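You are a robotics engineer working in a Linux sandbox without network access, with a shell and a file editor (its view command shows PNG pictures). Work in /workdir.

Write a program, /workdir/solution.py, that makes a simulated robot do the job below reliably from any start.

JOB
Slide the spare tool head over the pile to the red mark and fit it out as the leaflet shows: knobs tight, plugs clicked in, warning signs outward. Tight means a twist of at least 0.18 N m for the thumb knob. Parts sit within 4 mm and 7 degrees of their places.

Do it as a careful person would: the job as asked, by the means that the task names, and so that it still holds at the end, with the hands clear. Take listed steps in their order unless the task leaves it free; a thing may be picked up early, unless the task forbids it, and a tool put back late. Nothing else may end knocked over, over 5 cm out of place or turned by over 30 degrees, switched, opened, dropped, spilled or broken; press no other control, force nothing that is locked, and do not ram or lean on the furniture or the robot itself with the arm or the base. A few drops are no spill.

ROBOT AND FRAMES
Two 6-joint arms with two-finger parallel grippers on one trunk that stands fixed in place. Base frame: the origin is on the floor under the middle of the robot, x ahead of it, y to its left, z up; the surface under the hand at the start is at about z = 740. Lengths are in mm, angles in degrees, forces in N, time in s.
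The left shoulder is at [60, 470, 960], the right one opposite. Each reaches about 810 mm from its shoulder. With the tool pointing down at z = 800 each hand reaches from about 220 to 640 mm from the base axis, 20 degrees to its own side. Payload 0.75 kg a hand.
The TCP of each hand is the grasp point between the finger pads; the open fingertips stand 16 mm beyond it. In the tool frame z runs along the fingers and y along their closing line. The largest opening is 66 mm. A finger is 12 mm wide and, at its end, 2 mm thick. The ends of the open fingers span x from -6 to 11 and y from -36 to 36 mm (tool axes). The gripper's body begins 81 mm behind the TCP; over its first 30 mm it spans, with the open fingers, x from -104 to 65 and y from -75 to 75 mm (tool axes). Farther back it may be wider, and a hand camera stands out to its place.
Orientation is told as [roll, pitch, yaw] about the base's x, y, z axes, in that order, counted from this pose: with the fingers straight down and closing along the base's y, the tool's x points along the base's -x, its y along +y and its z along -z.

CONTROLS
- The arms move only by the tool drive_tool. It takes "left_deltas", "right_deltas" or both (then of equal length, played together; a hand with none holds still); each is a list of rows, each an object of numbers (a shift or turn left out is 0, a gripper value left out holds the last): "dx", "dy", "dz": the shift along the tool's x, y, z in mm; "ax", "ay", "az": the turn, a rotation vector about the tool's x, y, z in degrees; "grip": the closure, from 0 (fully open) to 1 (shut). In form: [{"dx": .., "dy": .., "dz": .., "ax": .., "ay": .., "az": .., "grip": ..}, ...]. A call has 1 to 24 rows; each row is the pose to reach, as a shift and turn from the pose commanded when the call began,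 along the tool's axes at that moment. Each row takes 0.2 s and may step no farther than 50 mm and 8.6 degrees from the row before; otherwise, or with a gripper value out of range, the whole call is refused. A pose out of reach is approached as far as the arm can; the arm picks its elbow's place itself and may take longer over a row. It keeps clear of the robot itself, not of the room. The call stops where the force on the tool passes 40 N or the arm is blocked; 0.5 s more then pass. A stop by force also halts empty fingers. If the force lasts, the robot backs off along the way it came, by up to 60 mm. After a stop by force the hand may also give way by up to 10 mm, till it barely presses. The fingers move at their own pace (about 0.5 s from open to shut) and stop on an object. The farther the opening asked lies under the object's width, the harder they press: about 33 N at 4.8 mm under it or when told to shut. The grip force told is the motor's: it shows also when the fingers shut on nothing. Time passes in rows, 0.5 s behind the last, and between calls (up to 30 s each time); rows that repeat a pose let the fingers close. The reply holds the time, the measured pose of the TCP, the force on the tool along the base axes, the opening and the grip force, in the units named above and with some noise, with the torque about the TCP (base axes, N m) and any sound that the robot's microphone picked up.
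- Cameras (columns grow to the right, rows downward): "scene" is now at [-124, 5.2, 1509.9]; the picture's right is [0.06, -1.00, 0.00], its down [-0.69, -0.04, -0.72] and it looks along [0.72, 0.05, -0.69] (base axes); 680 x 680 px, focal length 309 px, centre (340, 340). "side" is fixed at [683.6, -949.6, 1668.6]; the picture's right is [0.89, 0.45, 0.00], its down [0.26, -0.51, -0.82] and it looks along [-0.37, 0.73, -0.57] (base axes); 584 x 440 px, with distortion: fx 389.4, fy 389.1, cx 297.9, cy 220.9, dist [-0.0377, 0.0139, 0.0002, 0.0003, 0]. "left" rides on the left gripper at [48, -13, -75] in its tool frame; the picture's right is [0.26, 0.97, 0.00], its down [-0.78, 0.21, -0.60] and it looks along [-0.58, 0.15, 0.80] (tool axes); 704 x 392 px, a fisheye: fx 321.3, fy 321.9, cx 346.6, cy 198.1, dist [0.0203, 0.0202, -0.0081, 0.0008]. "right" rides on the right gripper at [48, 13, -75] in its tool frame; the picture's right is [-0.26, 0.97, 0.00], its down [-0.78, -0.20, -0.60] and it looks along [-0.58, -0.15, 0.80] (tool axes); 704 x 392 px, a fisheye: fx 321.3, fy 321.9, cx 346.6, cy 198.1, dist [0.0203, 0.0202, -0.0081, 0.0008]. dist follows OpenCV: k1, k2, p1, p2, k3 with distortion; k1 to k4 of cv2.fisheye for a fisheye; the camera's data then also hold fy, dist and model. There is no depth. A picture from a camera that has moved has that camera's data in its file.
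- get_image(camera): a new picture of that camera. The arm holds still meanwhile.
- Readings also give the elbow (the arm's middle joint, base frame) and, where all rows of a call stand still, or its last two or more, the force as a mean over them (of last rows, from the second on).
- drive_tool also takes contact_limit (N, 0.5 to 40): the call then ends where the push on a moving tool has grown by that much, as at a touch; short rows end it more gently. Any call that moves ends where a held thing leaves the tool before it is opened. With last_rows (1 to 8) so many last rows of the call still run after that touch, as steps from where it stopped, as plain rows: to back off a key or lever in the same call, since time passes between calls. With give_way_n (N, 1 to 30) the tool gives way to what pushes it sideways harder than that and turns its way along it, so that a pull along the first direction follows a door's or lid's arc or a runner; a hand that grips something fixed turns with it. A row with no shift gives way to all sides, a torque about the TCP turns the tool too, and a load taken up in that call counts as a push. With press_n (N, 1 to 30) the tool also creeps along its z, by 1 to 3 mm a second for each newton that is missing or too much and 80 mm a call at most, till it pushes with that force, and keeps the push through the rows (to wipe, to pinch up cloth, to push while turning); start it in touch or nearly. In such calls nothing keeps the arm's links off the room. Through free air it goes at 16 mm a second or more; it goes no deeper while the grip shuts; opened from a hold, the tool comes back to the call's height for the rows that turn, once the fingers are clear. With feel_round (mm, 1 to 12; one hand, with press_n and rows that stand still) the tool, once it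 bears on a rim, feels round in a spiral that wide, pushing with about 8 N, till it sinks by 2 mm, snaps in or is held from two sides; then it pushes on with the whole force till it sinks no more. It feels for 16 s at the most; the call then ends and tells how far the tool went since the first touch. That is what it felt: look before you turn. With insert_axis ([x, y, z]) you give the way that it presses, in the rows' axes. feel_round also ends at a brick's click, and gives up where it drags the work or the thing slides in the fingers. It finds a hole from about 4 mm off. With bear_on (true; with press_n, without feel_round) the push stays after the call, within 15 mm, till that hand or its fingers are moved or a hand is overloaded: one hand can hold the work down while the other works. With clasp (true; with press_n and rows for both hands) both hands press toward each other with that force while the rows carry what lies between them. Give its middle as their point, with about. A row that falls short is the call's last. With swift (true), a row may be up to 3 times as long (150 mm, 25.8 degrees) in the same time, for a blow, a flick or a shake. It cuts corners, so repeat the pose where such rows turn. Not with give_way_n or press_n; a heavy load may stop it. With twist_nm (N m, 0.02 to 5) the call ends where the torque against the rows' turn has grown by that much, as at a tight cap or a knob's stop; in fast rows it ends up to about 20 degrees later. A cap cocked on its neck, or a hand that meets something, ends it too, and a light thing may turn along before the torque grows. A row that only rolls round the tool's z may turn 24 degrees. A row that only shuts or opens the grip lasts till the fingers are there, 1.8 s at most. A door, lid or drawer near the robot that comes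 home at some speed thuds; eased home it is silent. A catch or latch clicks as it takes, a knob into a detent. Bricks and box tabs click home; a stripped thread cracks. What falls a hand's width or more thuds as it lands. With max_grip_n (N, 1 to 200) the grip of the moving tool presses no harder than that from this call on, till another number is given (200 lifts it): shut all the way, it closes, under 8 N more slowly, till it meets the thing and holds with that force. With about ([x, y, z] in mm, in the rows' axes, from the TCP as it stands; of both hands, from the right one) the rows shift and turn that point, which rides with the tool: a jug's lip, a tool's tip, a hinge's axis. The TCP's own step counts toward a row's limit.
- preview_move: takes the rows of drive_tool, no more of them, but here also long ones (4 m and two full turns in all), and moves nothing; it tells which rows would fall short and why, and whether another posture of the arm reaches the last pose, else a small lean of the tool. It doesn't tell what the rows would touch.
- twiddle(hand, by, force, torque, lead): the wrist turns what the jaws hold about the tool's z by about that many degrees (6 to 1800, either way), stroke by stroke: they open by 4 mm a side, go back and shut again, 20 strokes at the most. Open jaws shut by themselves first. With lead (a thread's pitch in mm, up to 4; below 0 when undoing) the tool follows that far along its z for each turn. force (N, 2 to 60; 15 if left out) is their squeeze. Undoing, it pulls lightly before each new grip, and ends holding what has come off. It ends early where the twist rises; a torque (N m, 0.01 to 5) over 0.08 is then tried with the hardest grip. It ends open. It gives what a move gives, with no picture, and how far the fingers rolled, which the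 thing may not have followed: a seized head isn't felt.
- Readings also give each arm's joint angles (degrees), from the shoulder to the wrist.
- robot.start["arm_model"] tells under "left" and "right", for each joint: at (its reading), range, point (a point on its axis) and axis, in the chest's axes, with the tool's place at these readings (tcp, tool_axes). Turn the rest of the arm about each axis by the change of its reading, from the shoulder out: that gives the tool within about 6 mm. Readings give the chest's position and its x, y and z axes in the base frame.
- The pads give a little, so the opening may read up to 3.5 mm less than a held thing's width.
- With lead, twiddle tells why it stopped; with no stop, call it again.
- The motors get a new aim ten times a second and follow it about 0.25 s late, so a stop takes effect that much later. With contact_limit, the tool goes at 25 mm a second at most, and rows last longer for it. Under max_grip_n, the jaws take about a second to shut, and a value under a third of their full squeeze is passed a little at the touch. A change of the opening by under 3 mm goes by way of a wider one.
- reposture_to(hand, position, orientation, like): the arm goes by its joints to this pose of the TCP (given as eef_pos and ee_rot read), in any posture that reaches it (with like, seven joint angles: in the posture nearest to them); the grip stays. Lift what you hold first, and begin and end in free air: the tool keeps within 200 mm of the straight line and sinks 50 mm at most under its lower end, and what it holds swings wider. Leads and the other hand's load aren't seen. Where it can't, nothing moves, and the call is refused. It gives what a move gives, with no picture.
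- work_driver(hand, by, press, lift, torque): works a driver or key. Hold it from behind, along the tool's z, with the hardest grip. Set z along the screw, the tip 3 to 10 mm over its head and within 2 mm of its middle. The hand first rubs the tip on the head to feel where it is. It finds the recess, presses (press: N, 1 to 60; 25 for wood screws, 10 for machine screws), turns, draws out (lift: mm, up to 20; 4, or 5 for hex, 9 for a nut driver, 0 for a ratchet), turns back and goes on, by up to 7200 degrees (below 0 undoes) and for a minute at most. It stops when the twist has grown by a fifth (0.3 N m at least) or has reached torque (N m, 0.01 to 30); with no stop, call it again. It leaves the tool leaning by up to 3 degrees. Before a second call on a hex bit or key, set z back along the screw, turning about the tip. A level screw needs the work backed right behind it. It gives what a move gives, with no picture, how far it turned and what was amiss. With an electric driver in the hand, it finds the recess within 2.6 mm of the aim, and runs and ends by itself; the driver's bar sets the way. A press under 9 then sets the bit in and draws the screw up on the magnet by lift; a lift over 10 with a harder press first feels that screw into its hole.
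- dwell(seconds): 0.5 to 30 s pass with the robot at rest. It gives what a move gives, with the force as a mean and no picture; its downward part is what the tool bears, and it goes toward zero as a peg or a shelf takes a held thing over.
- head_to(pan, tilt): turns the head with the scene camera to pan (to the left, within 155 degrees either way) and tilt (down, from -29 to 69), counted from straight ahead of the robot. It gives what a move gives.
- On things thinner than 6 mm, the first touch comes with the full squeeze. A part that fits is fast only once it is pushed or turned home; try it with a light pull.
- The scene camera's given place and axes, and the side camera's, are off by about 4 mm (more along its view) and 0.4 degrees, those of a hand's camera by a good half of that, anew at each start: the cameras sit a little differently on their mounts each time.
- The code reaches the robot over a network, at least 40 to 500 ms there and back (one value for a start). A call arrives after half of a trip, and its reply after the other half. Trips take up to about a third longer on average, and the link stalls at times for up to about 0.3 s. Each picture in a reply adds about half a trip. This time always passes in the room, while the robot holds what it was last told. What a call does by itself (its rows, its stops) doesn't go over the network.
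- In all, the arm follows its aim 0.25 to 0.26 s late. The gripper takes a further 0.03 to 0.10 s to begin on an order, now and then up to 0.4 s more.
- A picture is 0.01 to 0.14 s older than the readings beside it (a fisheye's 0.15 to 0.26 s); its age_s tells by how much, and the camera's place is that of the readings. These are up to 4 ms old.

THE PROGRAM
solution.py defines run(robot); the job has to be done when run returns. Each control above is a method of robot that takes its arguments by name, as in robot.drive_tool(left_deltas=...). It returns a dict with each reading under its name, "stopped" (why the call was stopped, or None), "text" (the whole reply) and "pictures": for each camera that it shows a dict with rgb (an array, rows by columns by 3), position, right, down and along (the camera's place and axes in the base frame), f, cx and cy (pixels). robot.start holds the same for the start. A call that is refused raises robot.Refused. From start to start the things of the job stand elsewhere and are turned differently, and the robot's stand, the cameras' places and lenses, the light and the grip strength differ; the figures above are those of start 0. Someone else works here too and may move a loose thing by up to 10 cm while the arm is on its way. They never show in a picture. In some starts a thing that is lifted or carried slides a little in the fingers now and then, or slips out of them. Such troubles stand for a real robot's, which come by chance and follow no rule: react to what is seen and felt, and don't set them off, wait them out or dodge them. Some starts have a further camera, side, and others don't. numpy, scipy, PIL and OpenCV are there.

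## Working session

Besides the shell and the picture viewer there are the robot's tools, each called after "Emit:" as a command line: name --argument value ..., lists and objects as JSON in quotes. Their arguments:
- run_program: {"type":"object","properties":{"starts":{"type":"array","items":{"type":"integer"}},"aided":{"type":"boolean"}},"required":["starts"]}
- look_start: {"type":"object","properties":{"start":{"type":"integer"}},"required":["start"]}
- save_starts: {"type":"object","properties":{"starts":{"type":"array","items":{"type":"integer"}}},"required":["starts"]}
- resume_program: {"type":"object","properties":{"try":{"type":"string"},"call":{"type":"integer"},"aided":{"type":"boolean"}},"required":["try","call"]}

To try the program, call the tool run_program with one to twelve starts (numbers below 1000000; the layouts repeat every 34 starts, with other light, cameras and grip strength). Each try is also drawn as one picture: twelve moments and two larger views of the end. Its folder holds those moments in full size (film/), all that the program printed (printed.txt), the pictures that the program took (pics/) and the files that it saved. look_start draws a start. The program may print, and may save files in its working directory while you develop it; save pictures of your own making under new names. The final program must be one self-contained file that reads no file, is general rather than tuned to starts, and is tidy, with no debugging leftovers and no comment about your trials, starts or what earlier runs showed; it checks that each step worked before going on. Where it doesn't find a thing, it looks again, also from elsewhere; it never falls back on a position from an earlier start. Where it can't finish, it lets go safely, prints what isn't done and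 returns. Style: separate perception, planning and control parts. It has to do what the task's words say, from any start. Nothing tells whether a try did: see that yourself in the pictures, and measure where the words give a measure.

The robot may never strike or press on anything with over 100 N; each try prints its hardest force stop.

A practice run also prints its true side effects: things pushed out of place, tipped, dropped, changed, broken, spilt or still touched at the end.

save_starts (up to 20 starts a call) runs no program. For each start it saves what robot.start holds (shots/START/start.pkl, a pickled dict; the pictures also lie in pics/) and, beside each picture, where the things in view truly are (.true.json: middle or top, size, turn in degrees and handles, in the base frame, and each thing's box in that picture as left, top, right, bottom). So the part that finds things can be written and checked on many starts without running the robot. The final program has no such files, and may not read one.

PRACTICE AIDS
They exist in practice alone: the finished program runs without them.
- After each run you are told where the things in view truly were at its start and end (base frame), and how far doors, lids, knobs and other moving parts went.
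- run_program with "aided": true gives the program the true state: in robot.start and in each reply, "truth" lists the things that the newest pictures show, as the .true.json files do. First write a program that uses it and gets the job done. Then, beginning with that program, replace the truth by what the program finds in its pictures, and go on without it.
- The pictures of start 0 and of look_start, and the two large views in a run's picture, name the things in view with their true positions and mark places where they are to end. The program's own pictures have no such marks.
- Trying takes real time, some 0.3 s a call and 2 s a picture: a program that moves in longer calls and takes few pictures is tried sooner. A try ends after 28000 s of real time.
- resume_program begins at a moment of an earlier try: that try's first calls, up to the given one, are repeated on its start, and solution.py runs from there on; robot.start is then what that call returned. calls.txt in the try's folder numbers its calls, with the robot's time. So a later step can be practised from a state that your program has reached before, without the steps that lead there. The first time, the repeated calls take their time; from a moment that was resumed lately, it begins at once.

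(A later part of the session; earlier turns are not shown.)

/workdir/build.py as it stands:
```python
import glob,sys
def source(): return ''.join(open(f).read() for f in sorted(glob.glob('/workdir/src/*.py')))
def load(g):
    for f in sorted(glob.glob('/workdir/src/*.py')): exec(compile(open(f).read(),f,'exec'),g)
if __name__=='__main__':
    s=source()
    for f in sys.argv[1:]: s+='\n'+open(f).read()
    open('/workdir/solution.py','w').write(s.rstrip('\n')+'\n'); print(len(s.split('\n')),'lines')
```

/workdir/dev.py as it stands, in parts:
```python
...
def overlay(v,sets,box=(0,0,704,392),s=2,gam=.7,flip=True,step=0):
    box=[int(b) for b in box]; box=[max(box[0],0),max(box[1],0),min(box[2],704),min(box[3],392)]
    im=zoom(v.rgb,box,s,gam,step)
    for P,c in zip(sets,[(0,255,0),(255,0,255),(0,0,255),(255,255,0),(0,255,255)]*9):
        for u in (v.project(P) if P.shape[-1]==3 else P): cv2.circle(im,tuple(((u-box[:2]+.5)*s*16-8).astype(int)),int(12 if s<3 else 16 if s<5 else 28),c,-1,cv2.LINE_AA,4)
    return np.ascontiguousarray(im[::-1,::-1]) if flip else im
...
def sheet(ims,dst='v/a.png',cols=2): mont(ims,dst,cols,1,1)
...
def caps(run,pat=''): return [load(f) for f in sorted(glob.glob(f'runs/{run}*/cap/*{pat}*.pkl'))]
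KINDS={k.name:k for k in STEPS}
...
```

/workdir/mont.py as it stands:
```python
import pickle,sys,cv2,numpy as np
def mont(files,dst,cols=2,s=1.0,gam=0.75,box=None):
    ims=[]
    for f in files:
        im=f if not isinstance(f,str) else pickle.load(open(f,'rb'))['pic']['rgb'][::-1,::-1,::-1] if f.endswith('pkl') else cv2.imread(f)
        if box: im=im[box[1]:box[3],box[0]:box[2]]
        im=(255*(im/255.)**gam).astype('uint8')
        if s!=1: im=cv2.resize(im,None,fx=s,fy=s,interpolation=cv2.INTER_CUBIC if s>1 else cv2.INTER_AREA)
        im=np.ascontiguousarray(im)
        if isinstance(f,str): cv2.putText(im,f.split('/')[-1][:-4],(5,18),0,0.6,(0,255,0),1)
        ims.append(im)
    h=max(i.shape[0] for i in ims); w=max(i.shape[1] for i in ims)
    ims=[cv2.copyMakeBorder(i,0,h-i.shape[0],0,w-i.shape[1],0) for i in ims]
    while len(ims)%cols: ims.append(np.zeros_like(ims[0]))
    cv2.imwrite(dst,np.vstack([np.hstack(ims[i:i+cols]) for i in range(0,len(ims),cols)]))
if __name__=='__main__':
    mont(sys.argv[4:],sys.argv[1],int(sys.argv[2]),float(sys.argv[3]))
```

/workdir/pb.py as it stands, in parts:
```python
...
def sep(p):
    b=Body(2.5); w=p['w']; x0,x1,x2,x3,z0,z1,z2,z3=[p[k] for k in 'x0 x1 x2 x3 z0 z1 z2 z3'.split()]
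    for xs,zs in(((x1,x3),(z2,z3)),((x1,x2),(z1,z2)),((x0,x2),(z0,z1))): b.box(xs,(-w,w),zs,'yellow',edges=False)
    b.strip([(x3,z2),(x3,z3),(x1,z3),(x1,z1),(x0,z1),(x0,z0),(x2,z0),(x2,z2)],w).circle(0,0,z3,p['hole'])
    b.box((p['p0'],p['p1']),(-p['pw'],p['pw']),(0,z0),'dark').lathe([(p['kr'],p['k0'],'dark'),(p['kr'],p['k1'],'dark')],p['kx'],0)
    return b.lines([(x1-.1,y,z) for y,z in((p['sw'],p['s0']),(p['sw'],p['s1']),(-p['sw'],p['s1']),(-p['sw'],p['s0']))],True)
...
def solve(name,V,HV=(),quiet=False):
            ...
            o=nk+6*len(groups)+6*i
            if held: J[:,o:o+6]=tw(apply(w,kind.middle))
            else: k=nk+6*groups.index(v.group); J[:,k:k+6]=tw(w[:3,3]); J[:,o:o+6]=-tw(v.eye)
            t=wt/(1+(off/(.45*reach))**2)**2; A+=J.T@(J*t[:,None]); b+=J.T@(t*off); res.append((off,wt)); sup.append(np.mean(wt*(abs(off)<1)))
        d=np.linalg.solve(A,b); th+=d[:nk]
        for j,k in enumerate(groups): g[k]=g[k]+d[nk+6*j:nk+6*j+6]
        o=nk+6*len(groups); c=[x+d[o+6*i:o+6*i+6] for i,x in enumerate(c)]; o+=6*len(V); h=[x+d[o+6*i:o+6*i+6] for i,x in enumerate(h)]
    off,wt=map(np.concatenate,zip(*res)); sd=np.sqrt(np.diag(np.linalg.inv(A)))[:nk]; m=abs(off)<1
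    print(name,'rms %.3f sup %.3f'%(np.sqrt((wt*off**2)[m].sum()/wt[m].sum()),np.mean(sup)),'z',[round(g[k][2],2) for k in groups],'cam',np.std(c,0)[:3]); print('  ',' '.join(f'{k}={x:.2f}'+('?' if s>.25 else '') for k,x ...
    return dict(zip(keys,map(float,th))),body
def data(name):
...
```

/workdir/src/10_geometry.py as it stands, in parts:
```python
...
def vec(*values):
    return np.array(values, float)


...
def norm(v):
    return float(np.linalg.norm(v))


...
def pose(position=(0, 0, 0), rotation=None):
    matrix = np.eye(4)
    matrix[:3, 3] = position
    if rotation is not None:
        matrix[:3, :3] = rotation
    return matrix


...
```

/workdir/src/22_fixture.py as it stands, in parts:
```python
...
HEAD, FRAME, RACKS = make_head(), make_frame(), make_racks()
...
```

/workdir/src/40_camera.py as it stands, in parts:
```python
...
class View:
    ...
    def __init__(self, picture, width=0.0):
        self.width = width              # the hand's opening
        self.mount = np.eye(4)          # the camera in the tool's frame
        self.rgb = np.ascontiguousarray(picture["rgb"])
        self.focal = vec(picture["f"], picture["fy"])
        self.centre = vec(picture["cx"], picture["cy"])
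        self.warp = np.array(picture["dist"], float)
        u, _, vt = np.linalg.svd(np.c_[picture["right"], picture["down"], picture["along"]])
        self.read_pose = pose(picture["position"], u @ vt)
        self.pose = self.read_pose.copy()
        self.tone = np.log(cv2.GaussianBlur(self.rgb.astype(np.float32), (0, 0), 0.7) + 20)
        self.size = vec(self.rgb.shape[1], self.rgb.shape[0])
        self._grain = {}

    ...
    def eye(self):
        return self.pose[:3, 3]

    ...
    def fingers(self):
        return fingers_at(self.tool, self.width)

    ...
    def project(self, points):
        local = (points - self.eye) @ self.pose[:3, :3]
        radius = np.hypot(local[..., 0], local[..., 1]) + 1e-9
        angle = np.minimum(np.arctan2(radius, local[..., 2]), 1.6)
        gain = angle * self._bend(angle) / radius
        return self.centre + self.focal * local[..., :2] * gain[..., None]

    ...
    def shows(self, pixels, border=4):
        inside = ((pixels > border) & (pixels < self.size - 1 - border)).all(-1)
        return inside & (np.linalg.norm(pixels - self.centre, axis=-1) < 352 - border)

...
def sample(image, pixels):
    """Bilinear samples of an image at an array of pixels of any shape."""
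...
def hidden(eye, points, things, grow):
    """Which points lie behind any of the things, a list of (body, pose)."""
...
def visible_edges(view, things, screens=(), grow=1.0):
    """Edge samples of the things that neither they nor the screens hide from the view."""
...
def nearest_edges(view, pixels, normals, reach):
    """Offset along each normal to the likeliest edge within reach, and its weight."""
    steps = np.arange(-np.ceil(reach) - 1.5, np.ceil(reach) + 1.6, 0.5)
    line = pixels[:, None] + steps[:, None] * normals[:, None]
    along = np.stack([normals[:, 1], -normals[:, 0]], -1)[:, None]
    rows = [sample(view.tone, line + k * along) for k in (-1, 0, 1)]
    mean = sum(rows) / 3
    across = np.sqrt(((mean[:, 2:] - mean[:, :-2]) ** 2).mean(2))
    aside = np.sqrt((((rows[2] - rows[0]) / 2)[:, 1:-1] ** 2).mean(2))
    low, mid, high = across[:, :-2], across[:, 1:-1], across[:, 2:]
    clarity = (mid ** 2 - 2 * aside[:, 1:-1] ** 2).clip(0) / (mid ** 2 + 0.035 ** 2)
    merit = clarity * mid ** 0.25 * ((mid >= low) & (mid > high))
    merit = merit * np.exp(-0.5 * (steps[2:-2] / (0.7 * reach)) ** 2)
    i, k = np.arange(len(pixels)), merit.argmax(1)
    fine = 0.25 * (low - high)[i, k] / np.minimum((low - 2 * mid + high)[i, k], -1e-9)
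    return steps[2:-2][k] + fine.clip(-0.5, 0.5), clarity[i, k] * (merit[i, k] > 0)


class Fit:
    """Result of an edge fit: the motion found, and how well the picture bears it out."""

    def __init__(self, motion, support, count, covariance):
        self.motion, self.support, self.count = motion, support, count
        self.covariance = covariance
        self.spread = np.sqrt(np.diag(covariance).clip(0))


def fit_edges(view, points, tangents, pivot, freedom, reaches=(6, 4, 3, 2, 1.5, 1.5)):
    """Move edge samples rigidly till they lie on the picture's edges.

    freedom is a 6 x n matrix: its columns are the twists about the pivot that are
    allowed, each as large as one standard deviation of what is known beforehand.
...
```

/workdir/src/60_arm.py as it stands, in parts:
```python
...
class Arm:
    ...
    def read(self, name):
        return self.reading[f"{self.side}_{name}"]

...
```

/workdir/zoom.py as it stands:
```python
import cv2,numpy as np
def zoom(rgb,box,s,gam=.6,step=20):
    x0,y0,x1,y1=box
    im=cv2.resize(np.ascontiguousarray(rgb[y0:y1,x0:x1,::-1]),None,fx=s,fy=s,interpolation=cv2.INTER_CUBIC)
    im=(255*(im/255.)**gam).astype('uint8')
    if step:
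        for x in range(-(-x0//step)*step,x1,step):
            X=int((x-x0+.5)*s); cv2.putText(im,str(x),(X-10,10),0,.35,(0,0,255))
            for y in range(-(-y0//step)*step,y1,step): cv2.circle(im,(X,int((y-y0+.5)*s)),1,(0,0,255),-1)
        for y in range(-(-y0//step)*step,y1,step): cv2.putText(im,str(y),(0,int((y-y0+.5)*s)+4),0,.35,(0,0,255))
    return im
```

```bash
cd /workdir && cat > t5.py <<'E'
import pb
from pb import *
import dev
G=dev.nearest_edges.__globals__
def make(power,blur):
    def nearest(view,pixels,normals,reach):
        off,wt=orig(view,pixels,normals,reach)
        if not hasattr(view,'lin') or view.key!=(power,blur):
            view.lin=(view.rgb.astype(np.float32)/255)**power; view.key=(power,blur)
            if blur: view.lin=cv2.GaussianBlur(view.lin,(0,0),blur)
        steps=np.arange(-2.25,2.3,.5); along=np.stack([normals[:,1],-normals[:,0]],-1)[:,None]
        line=pixels[:,None]+(off[:,None]+steps)[...,None]*normals[:,None]
        m=sum(sample(view.lin,line+k*along) for k in(-1,0,1)); d=np.diff(m,axis=1); mid=d[:,3:6].sum(1)[:,None]
        g=(d*mid).sum(2).clip(0)**2+1e-12; s=np.arange(-2,2.1,.5)
        return off+(g*s).sum(1)/g.sum(1),wt
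    return nearest
orig=dev.nearest_edges
for name in('vacuum valve','thumb knob','sheet separator','lifting sucker','sucker guard'):
    V=data(name)
    for power,blur in((0,0),(1,0),(2.2,0)):
        pb.nearest_edges=make(power,blur) if power else orig
        print(power,blur,end=' '); solve(name,V)
E
python t5.py 2>&1 | sed 's/np.float64//g'
```

```text
0 0 vacuum valve rms 0.330 sup 0.867 z [(0.11), (-0.17)] cam [0.21 0.07 0.15]
   tip=2.50 stem=3.62 ztip=2.15? zs=19.37 r=11.86 top=41.63 cz=1.49 cr=0.82 spot=7.10 zspot=42.13
1 0 vacuum valve rms 0.298 sup 0.883 z [(0.12), (-0.19)] cam [0.21 0.08 0.13]
   tip=2.63 stem=3.77 ztip=2.14? zs=19.31 r=11.97 top=41.71 cz=1.72 cr=0.96 spot=7.24 zspot=42.12
2.2 0 vacuum valve rms 0.292 sup 0.880 z [(0.09), (-0.16)] cam [0.23 0.08 0.12]
   tip=2.75 stem=3.89 ztip=2.19? zs=19.34 r=12.08 top=41.74 cz=1.93 cr=1.12 spot=7.38 zspot=42.09
0 0 thumb knob rms 0.406 sup 0.753 z [(-0.19), (-0.18), (0.06)] cam [0.28 0.21 0.17]
   foot=9.77 zf=4.00 neck=7.03 z1=15.10 r=14.70 z2=25.79 rt=13.00 top=28.01
1 0 thumb knob rms 0.375 sup 0.757 z [(-0.18), (-0.19), (0.04)] cam [0.3  0.21 0.17]
   foot=9.89 zf=4.10 neck=7.26 z1=15.11 r=14.84 z2=25.75 rt=13.00 top=28.16
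2.2 0 thumb knob rms 0.356 sup 0.749 z [(-0.22), (-0.25), (0.04)] cam [0.31 0.21 0.18]
   foot=10.02 zf=4.19 neck=7.47 z1=15.21 r=14.97 z2=25.71 rt=12.98 top=28.29
0 0 sheet separator rms 0.465 sup 0.665 z [(-0.26), (0.19), (0.2)] cam [0.26 0.22 0.21]
   w=11.68 x0=-46.56 x1=-16.07 x2=-13.23 x3=10.88 z0=3.90 z1=3.96 z2=64.97 z3=68.45 hole=3.66 p0=-44.95 p1=-9.88 pw=12.88 kr=9.10 k0=8.50 k1=15.69 kx=-33.98 sw=2.67 s0=22.44 s1=54.03
1 0 sheet separator rms 0.401 sup 0.701 z [(-0.45), (0.19), (0.17)] cam [0.27 0.27 0.22]
   w=11.78 x0=-46.56 x1=-16.23 x2=-13.15 x3=10.87 z0=4.48 z1=4.50 z2=64.92 z3=68.60 hole=3.78 p0=-44.66 p1=-9.74 pw=12.84 kr=9.27 k0=8.66 k1=15.78 kx=-34.00 sw=2.91 s0=22.43 s1=54.44
2.2 0 sheet separator rms 0.376 sup 0.694 z [(-0.46), (0.21), (0.18)] cam [0.27 0.29 0.24]
   w=11.80 x0=-46.50 x1=-16.27 x2=-13.16 x3=10.84 z0=4.84 z1=4.86 z2=64.85 z3=68.59 hole=3.88 p0=-44.56 p1=-9.57 pw=13.00 kr=9.42 k0=8.63 k1=15.70 kx=-34.02 sw=3.13 s0=22.12 s1=54.66
0 0 lifting sucker rms 0.420 sup 0.727 z [(-0.02), (0.04), (0.17)] cam [0.34 0.19 0.26]
   lip=1.22? neck=4.08 zneck=5.55 z1=12.16 z2=16.99 zs=46.87 zf=50.51? cf=0.51? b0=62.50? b1=67.20? top=73.05 cz=0.94 cr=0.92 spot=4.17 zspot=73.77 cup=8.49 lead=4.14 shank=9.03 flange=13.63 grip=8.24
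1 0 lifting sucker rms 0.375 sup 0.772 z [(0.0), (0.08), (0.21)] cam [0.34 0.19 0.29]
   lip=1.11? neck=4.06 zneck=5.63 z1=11.88 z2=17.22 zs=46.75 zf=50.62? cf=0.65? b0=62.50? b1=67.20? top=72.94 cz=1.09 cr=0.92 spot=4.07 zspot=73.68 cup=8.73 lead=4.16 shank=9.24 flange=13.80 grip=8.47
2.2 0 lifting sucker rms 0.339 sup 0.785 z [(0.01), (0.1), (0.23)] cam [0.34 0.19 0.32]
   lip=1.12 neck=4.01 zneck=5.79 z1=11.67 z2=17.51 zs=46.72 zf=50.77 cf=0.85? b0=62.50? b1=67.20? top=72.90 cz=1.16 cr=0.91 spot=3.96 zspot=73.62 cup=8.93 lead=4.26 shank=9.40 flange=13.96 grip=8.61
0 0 sucker guard rms 0.363 sup 0.786 z [(-0.15), (0.16), (-0.02)] cam [0.17 0.13 0.13]
   t=1.68 w=44.57 top=46.71 y0=5.69 y1=32.58 z0=15.46? z1=43.30 foot=-0.00?
1 0 sucker guard rms 0.335 sup 0.794 z [(-0.19), (0.15), (0.02)] cam [0.18 0.13 0.13]
   t=1.76 w=44.69 top=46.86 y0=5.91 y1=32.34 z0=15.46? z1=43.06 foot=-0.00?
2.2 0 sucker guard rms 0.331 sup 0.790 z [(-0.23), (0.15), (0.06)] cam [0.18 0.12 0.13]
   t=1.84 w=44.80 top=47.01 y0=6.09 y1=32.13 z0=15.46? z1=42.92 foot=-0.00?
```

```bash
cd /workdir && python - <<'E'
s=open('src/40_camera.py').read()
s=s.replace('''        self.size = vec(''','''        self.light = (self.rgb.astype(np.float32) / 255) ** 2.2
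        self.size = vec(''')
a=s.index("    i, k = np.arange(len(pixels)), merit.argmax(1)"); b=s.index("class Fit:")
s=s[:a]+'''    i, k = np.arange(len(pixels)), merit.argmax(1)
    offsets = steps[2:-2][k]
    for _ in range(2):
        offsets = offsets + edge_centres(view, pixels + offsets[:, None] * normals, normals)
    return offsets, clarity[i, k] * (merit[i, k] > 0)


def edge_centres(view, pixels, normals):
    """Offset along each normal to the middle of the step in light that lies near the pixel."""
    steps = np.arange(-2, 2.1, 0.5)
    line = pixels[:, None] + np.r_[steps - 0.25, 2.25][:, None] * normals[:, None]
    along = np.stack([normals[:, 1], -normals[:, 0]], -1)[:, None]
    rises = np.diff(sum(sample(view.light, line + k * along) for k in (-1, 0, 1)), axis=1)
    weights = (rises * rises[:, 3:6].sum(1, keepdims=True)).sum(2).clip(0) ** 2 + 1e-15
    return weights @ steps / weights.sum(1)


'''+s[b:]
open('src/40_camera.py','w').write(s)
s=open('pb.py').read()
s=s.replace("(x1,z1),(x0,z1),(x0,z0),(x2,z0),(x2,z2)],w)","(x1,z1),(x0,z1),(x0,z0),(x2,z0),(x2,z2)],w)").replace("[round(g[k][2],2) for","[round(float(g[k][2]),2) for")
open('pb.py','w').write(s)
E
rm pb.json; python pb.py >/dev/null; python pb.py; cat > t4.py <<'E'
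from pb import *
ims=[]
for name in('sheet separator','forwarding sucker','blower nozzle'):
    V=data(name); p,body=solve(name,V)
    for v in [V[i] for i in np.linspace(1,len(V)-1,4).astype(int)]:
        P=visible_edges(v,[(body,v.w)],v.fingers()+v.screens)[0]; u=v.project(P); c=(u.min(0)+u.max(0))/2; h=np.ptp(u,axis=0).max()/2+6
        ims.append(cv2.resize(overlay(v,[P],(c[0]-h,c[1]-h,c[0]+h,c[1]+h),s=5),(500,500),interpolation=cv2.INTER_AREA))
sheet(ims,cols=4)
E
python t4.py >/dev/null
```

```text
forwarding sucker rms 0.334 sup 0.668 z [0.41, -0.26, 0.24] cam [0.15 0.22 0.21]
   lip=0.84 neck=4.14 zneck=5.87? z1=12.55? z2=17.76 zs=46.89 zf=49.97 cf=-0.01 b0=63.84 b1=68.97 top=73.01 cz=1.36 cr=1.08 spot=4.24? zspot=73.28? cup=12.00 lead=8.24? shank=12.50 flange=17.03 grip=11.71
lifting sucker rms 0.357 sup 0.705 z [0.05, 0.14, 0.2] cam [0.33 0.2  0.32]
   lip=1.06 neck=3.95 zneck=5.68 z1=12.45? z2=17.57 zs=46.71 zf=49.86 cf=-0.02 b0=62.50? b1=67.20? top=72.84 cz=1.17 cr=0.92 spot=3.95 zspot=73.57 cup=8.94 lead=5.24? shank=9.42 flange=14.00 grip=8.64
vacuum valve rms 0.281 sup 0.880 z [0.1, -0.16] cam [0.23 0.08 0.12]
   tip=2.77 stem=3.91 ztip=2.20? zs=19.37 r=12.10 top=41.80 cz=1.96 cr=1.19 spot=7.39 zspot=42.08
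blower nozzle rms 0.353 sup 0.702 z [-0.06, 0.04] cam [0.11 0.18 0.13]
   tip=2.49 stem=3.85 ztip=2.35? zs=23.74 r=8.06 top=46.58 cz=2.37 cr=2.98 spot=4.50? zspot=45.60?
thumb knob rms 0.355 sup 0.752 z [-0.21, -0.26, 0.03] cam [0.31 0.21 0.18]
   foot=10.03 zf=4.20 neck=7.54 z1=15.24 r=14.99 z2=25.68 rt=12.97 top=28.30
sheet separator rms 0.386 sup 0.683 z [-0.46, 0.18, 0.16] cam [0.28 0.28 0.21]
   w=11.82 x0=-46.60 x1=-16.28 x2=-13.10 x3=10.86 z0=5.06 z1=5.04 z2=64.88 z3=68.63 hole=3.88 p0=-44.41 p1=-9.56 pw=12.96 kr=9.43 k0=8.69 k1=15.70 kx=-34.00 sw=3.15 s0=22.11 s1=54.72
rear guide rms 0.411 sup 0.591 z [-0.0, 0.04, -0.05] cam [0.22 0.15 0.18]
   a=8.60 b=12.59 z0=52.10 top=73.11 c=3.74 d=9.57 foot=-0.00?
sucker guard rms 0.337 sup 0.773 z [-0.23, 0.15, 0.06] cam [0.19 0.12 0.12]
   t=1.85 w=44.87 top=47.02 y0=6.10 y1=32.10 z0=15.36? z1=42.93 foot=-0.00?
```

View /workdir/v/a.png

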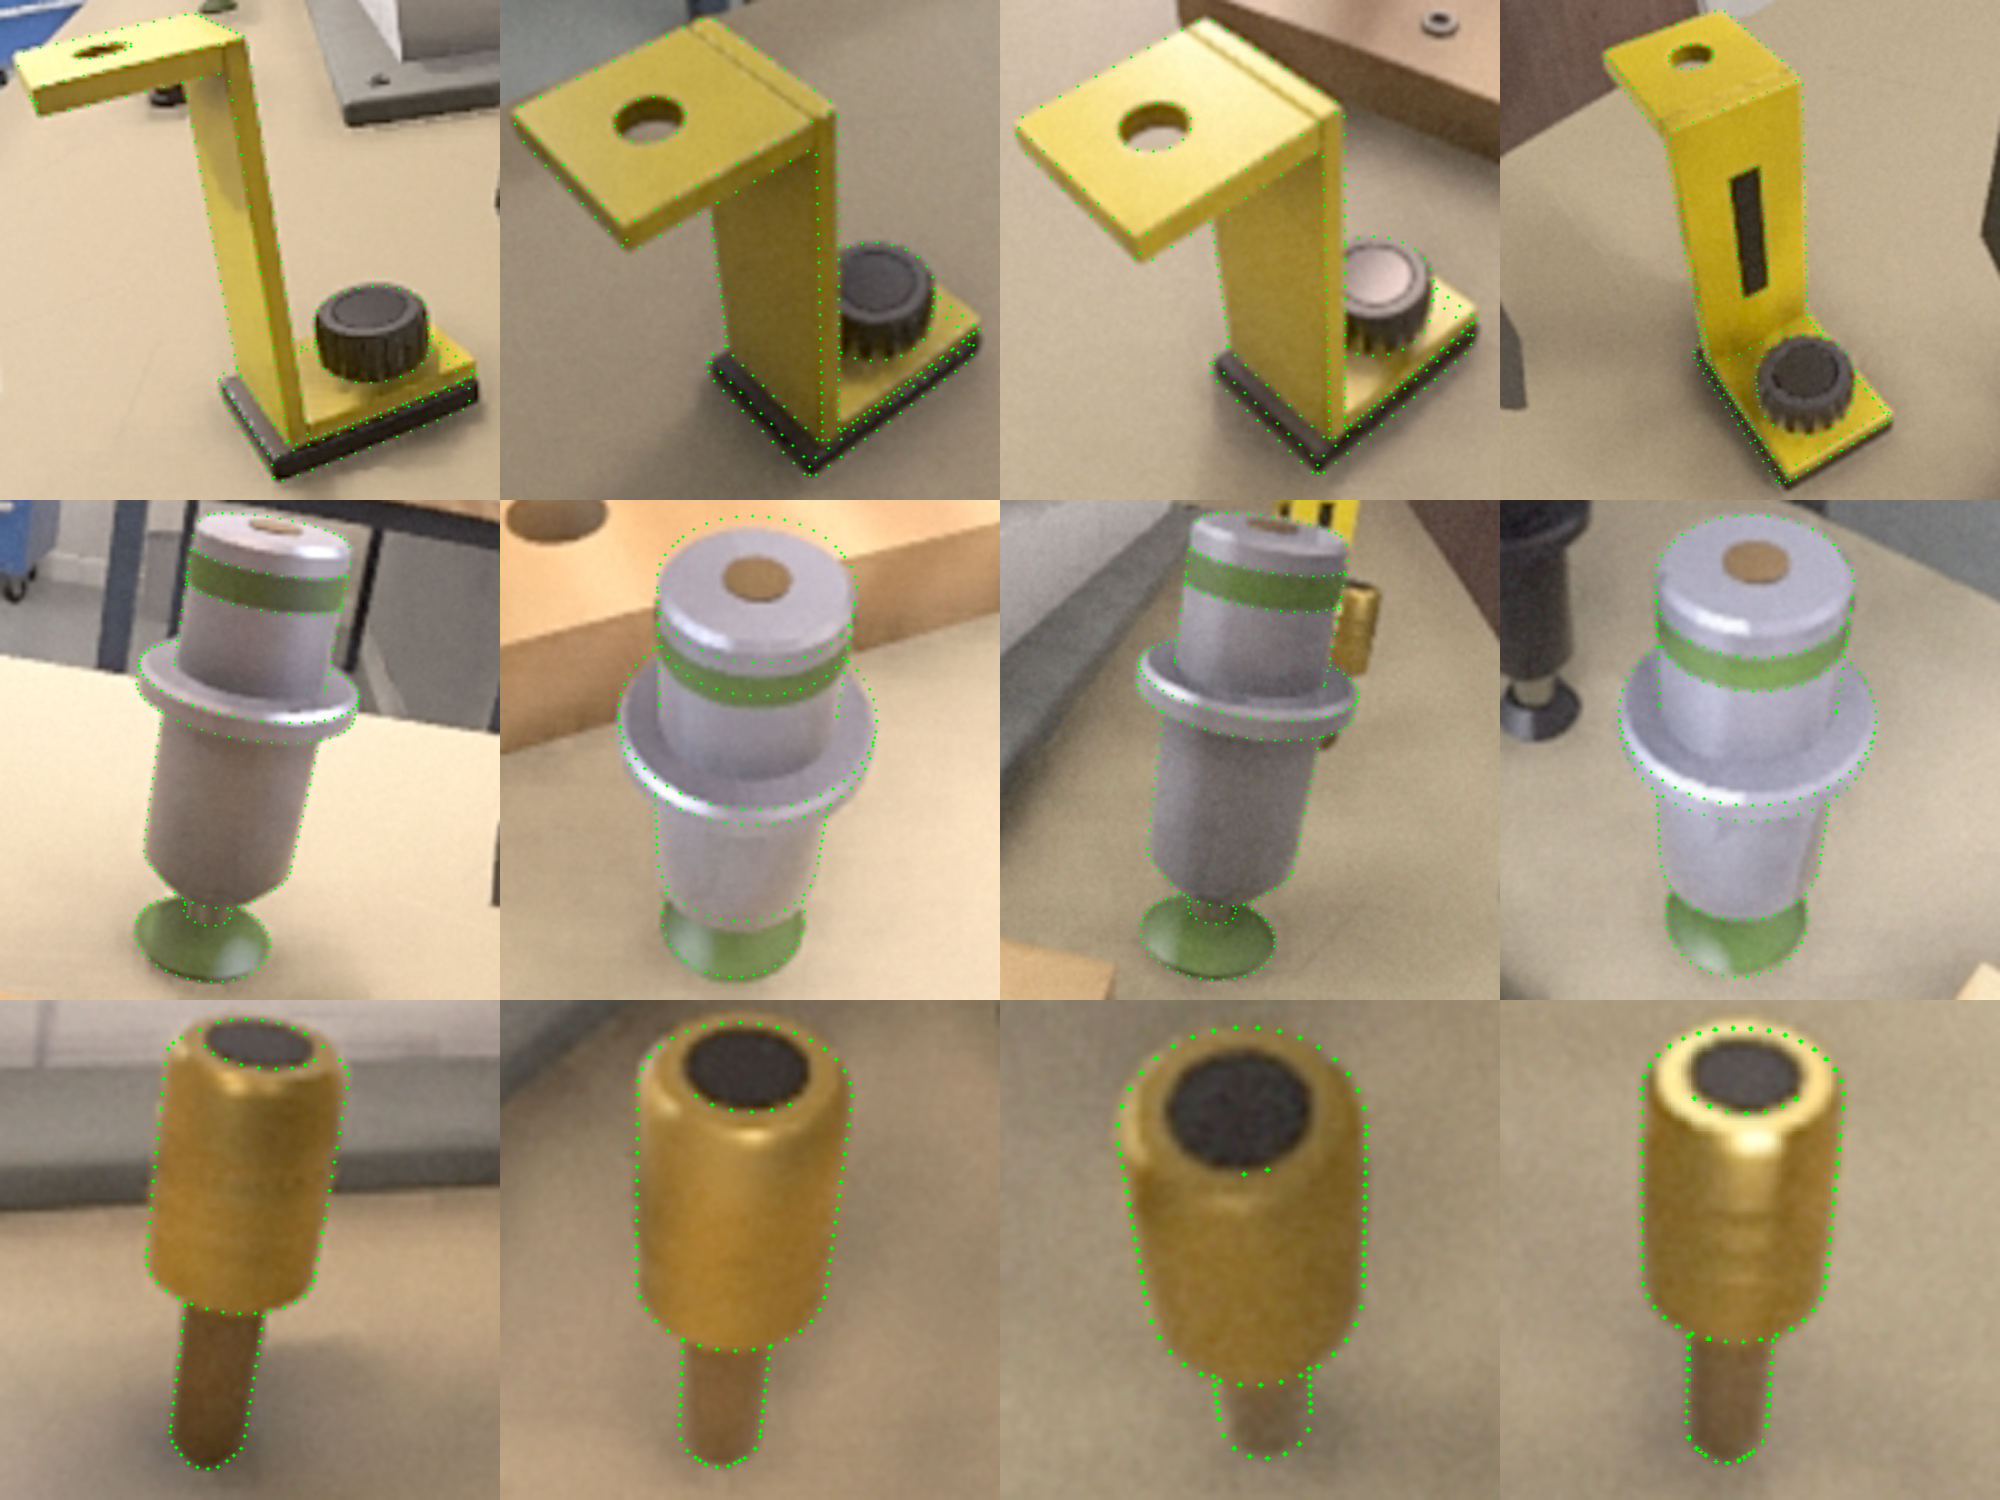

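```bash
cd /workdir && cat > t4.py <<'E'
from dev import *
V=[v for v in caps('018') if int(v.name[:3])<=32]+caps('019','cal')
ims=[]
for tgt,h in(((-36,44.5,106),13),((-36,-44.5,106),13),((78,0,112),26),((46,30,132),26)):
    L=[]
    for v in V:
        off=0 if 'cal' in v.name else -40; p=np.array([tgt])+(0,off,0.)
        if v.shows(v.project(p),40)[0] and not hidden(v.eye,p,v.fingers()+([(KINDS[v.d['kind']].body,v.d['where'])] if 'kind' in v.d else []),5)[0]: L.append((norm(p-v.eye),v,p,off))
    L.sort(key=lambda x:x[0]); used=[]
    for d,v,p,off in L:
        if len(used)==5 or any(norm(v.eye-e)<25 for e in used): continue
        used.append(v.eye); c=v.project(p)[0]; r=h*330/d; P=visible_edges(v,[(HEAD,pose((0,off,0))),(FRAME,np.eye(4))],v.fingers())[0]
        ims.append(cv2.resize(overlay(v,[P],(c[0]-r,c[1]-r,c[0]+r,c[1]+r),s=5),(380,380),interpolation=cv2.INTER_CUBIC))
sheet(ims,cols=5)
E
python t4.py
```

```text
(no output)
```

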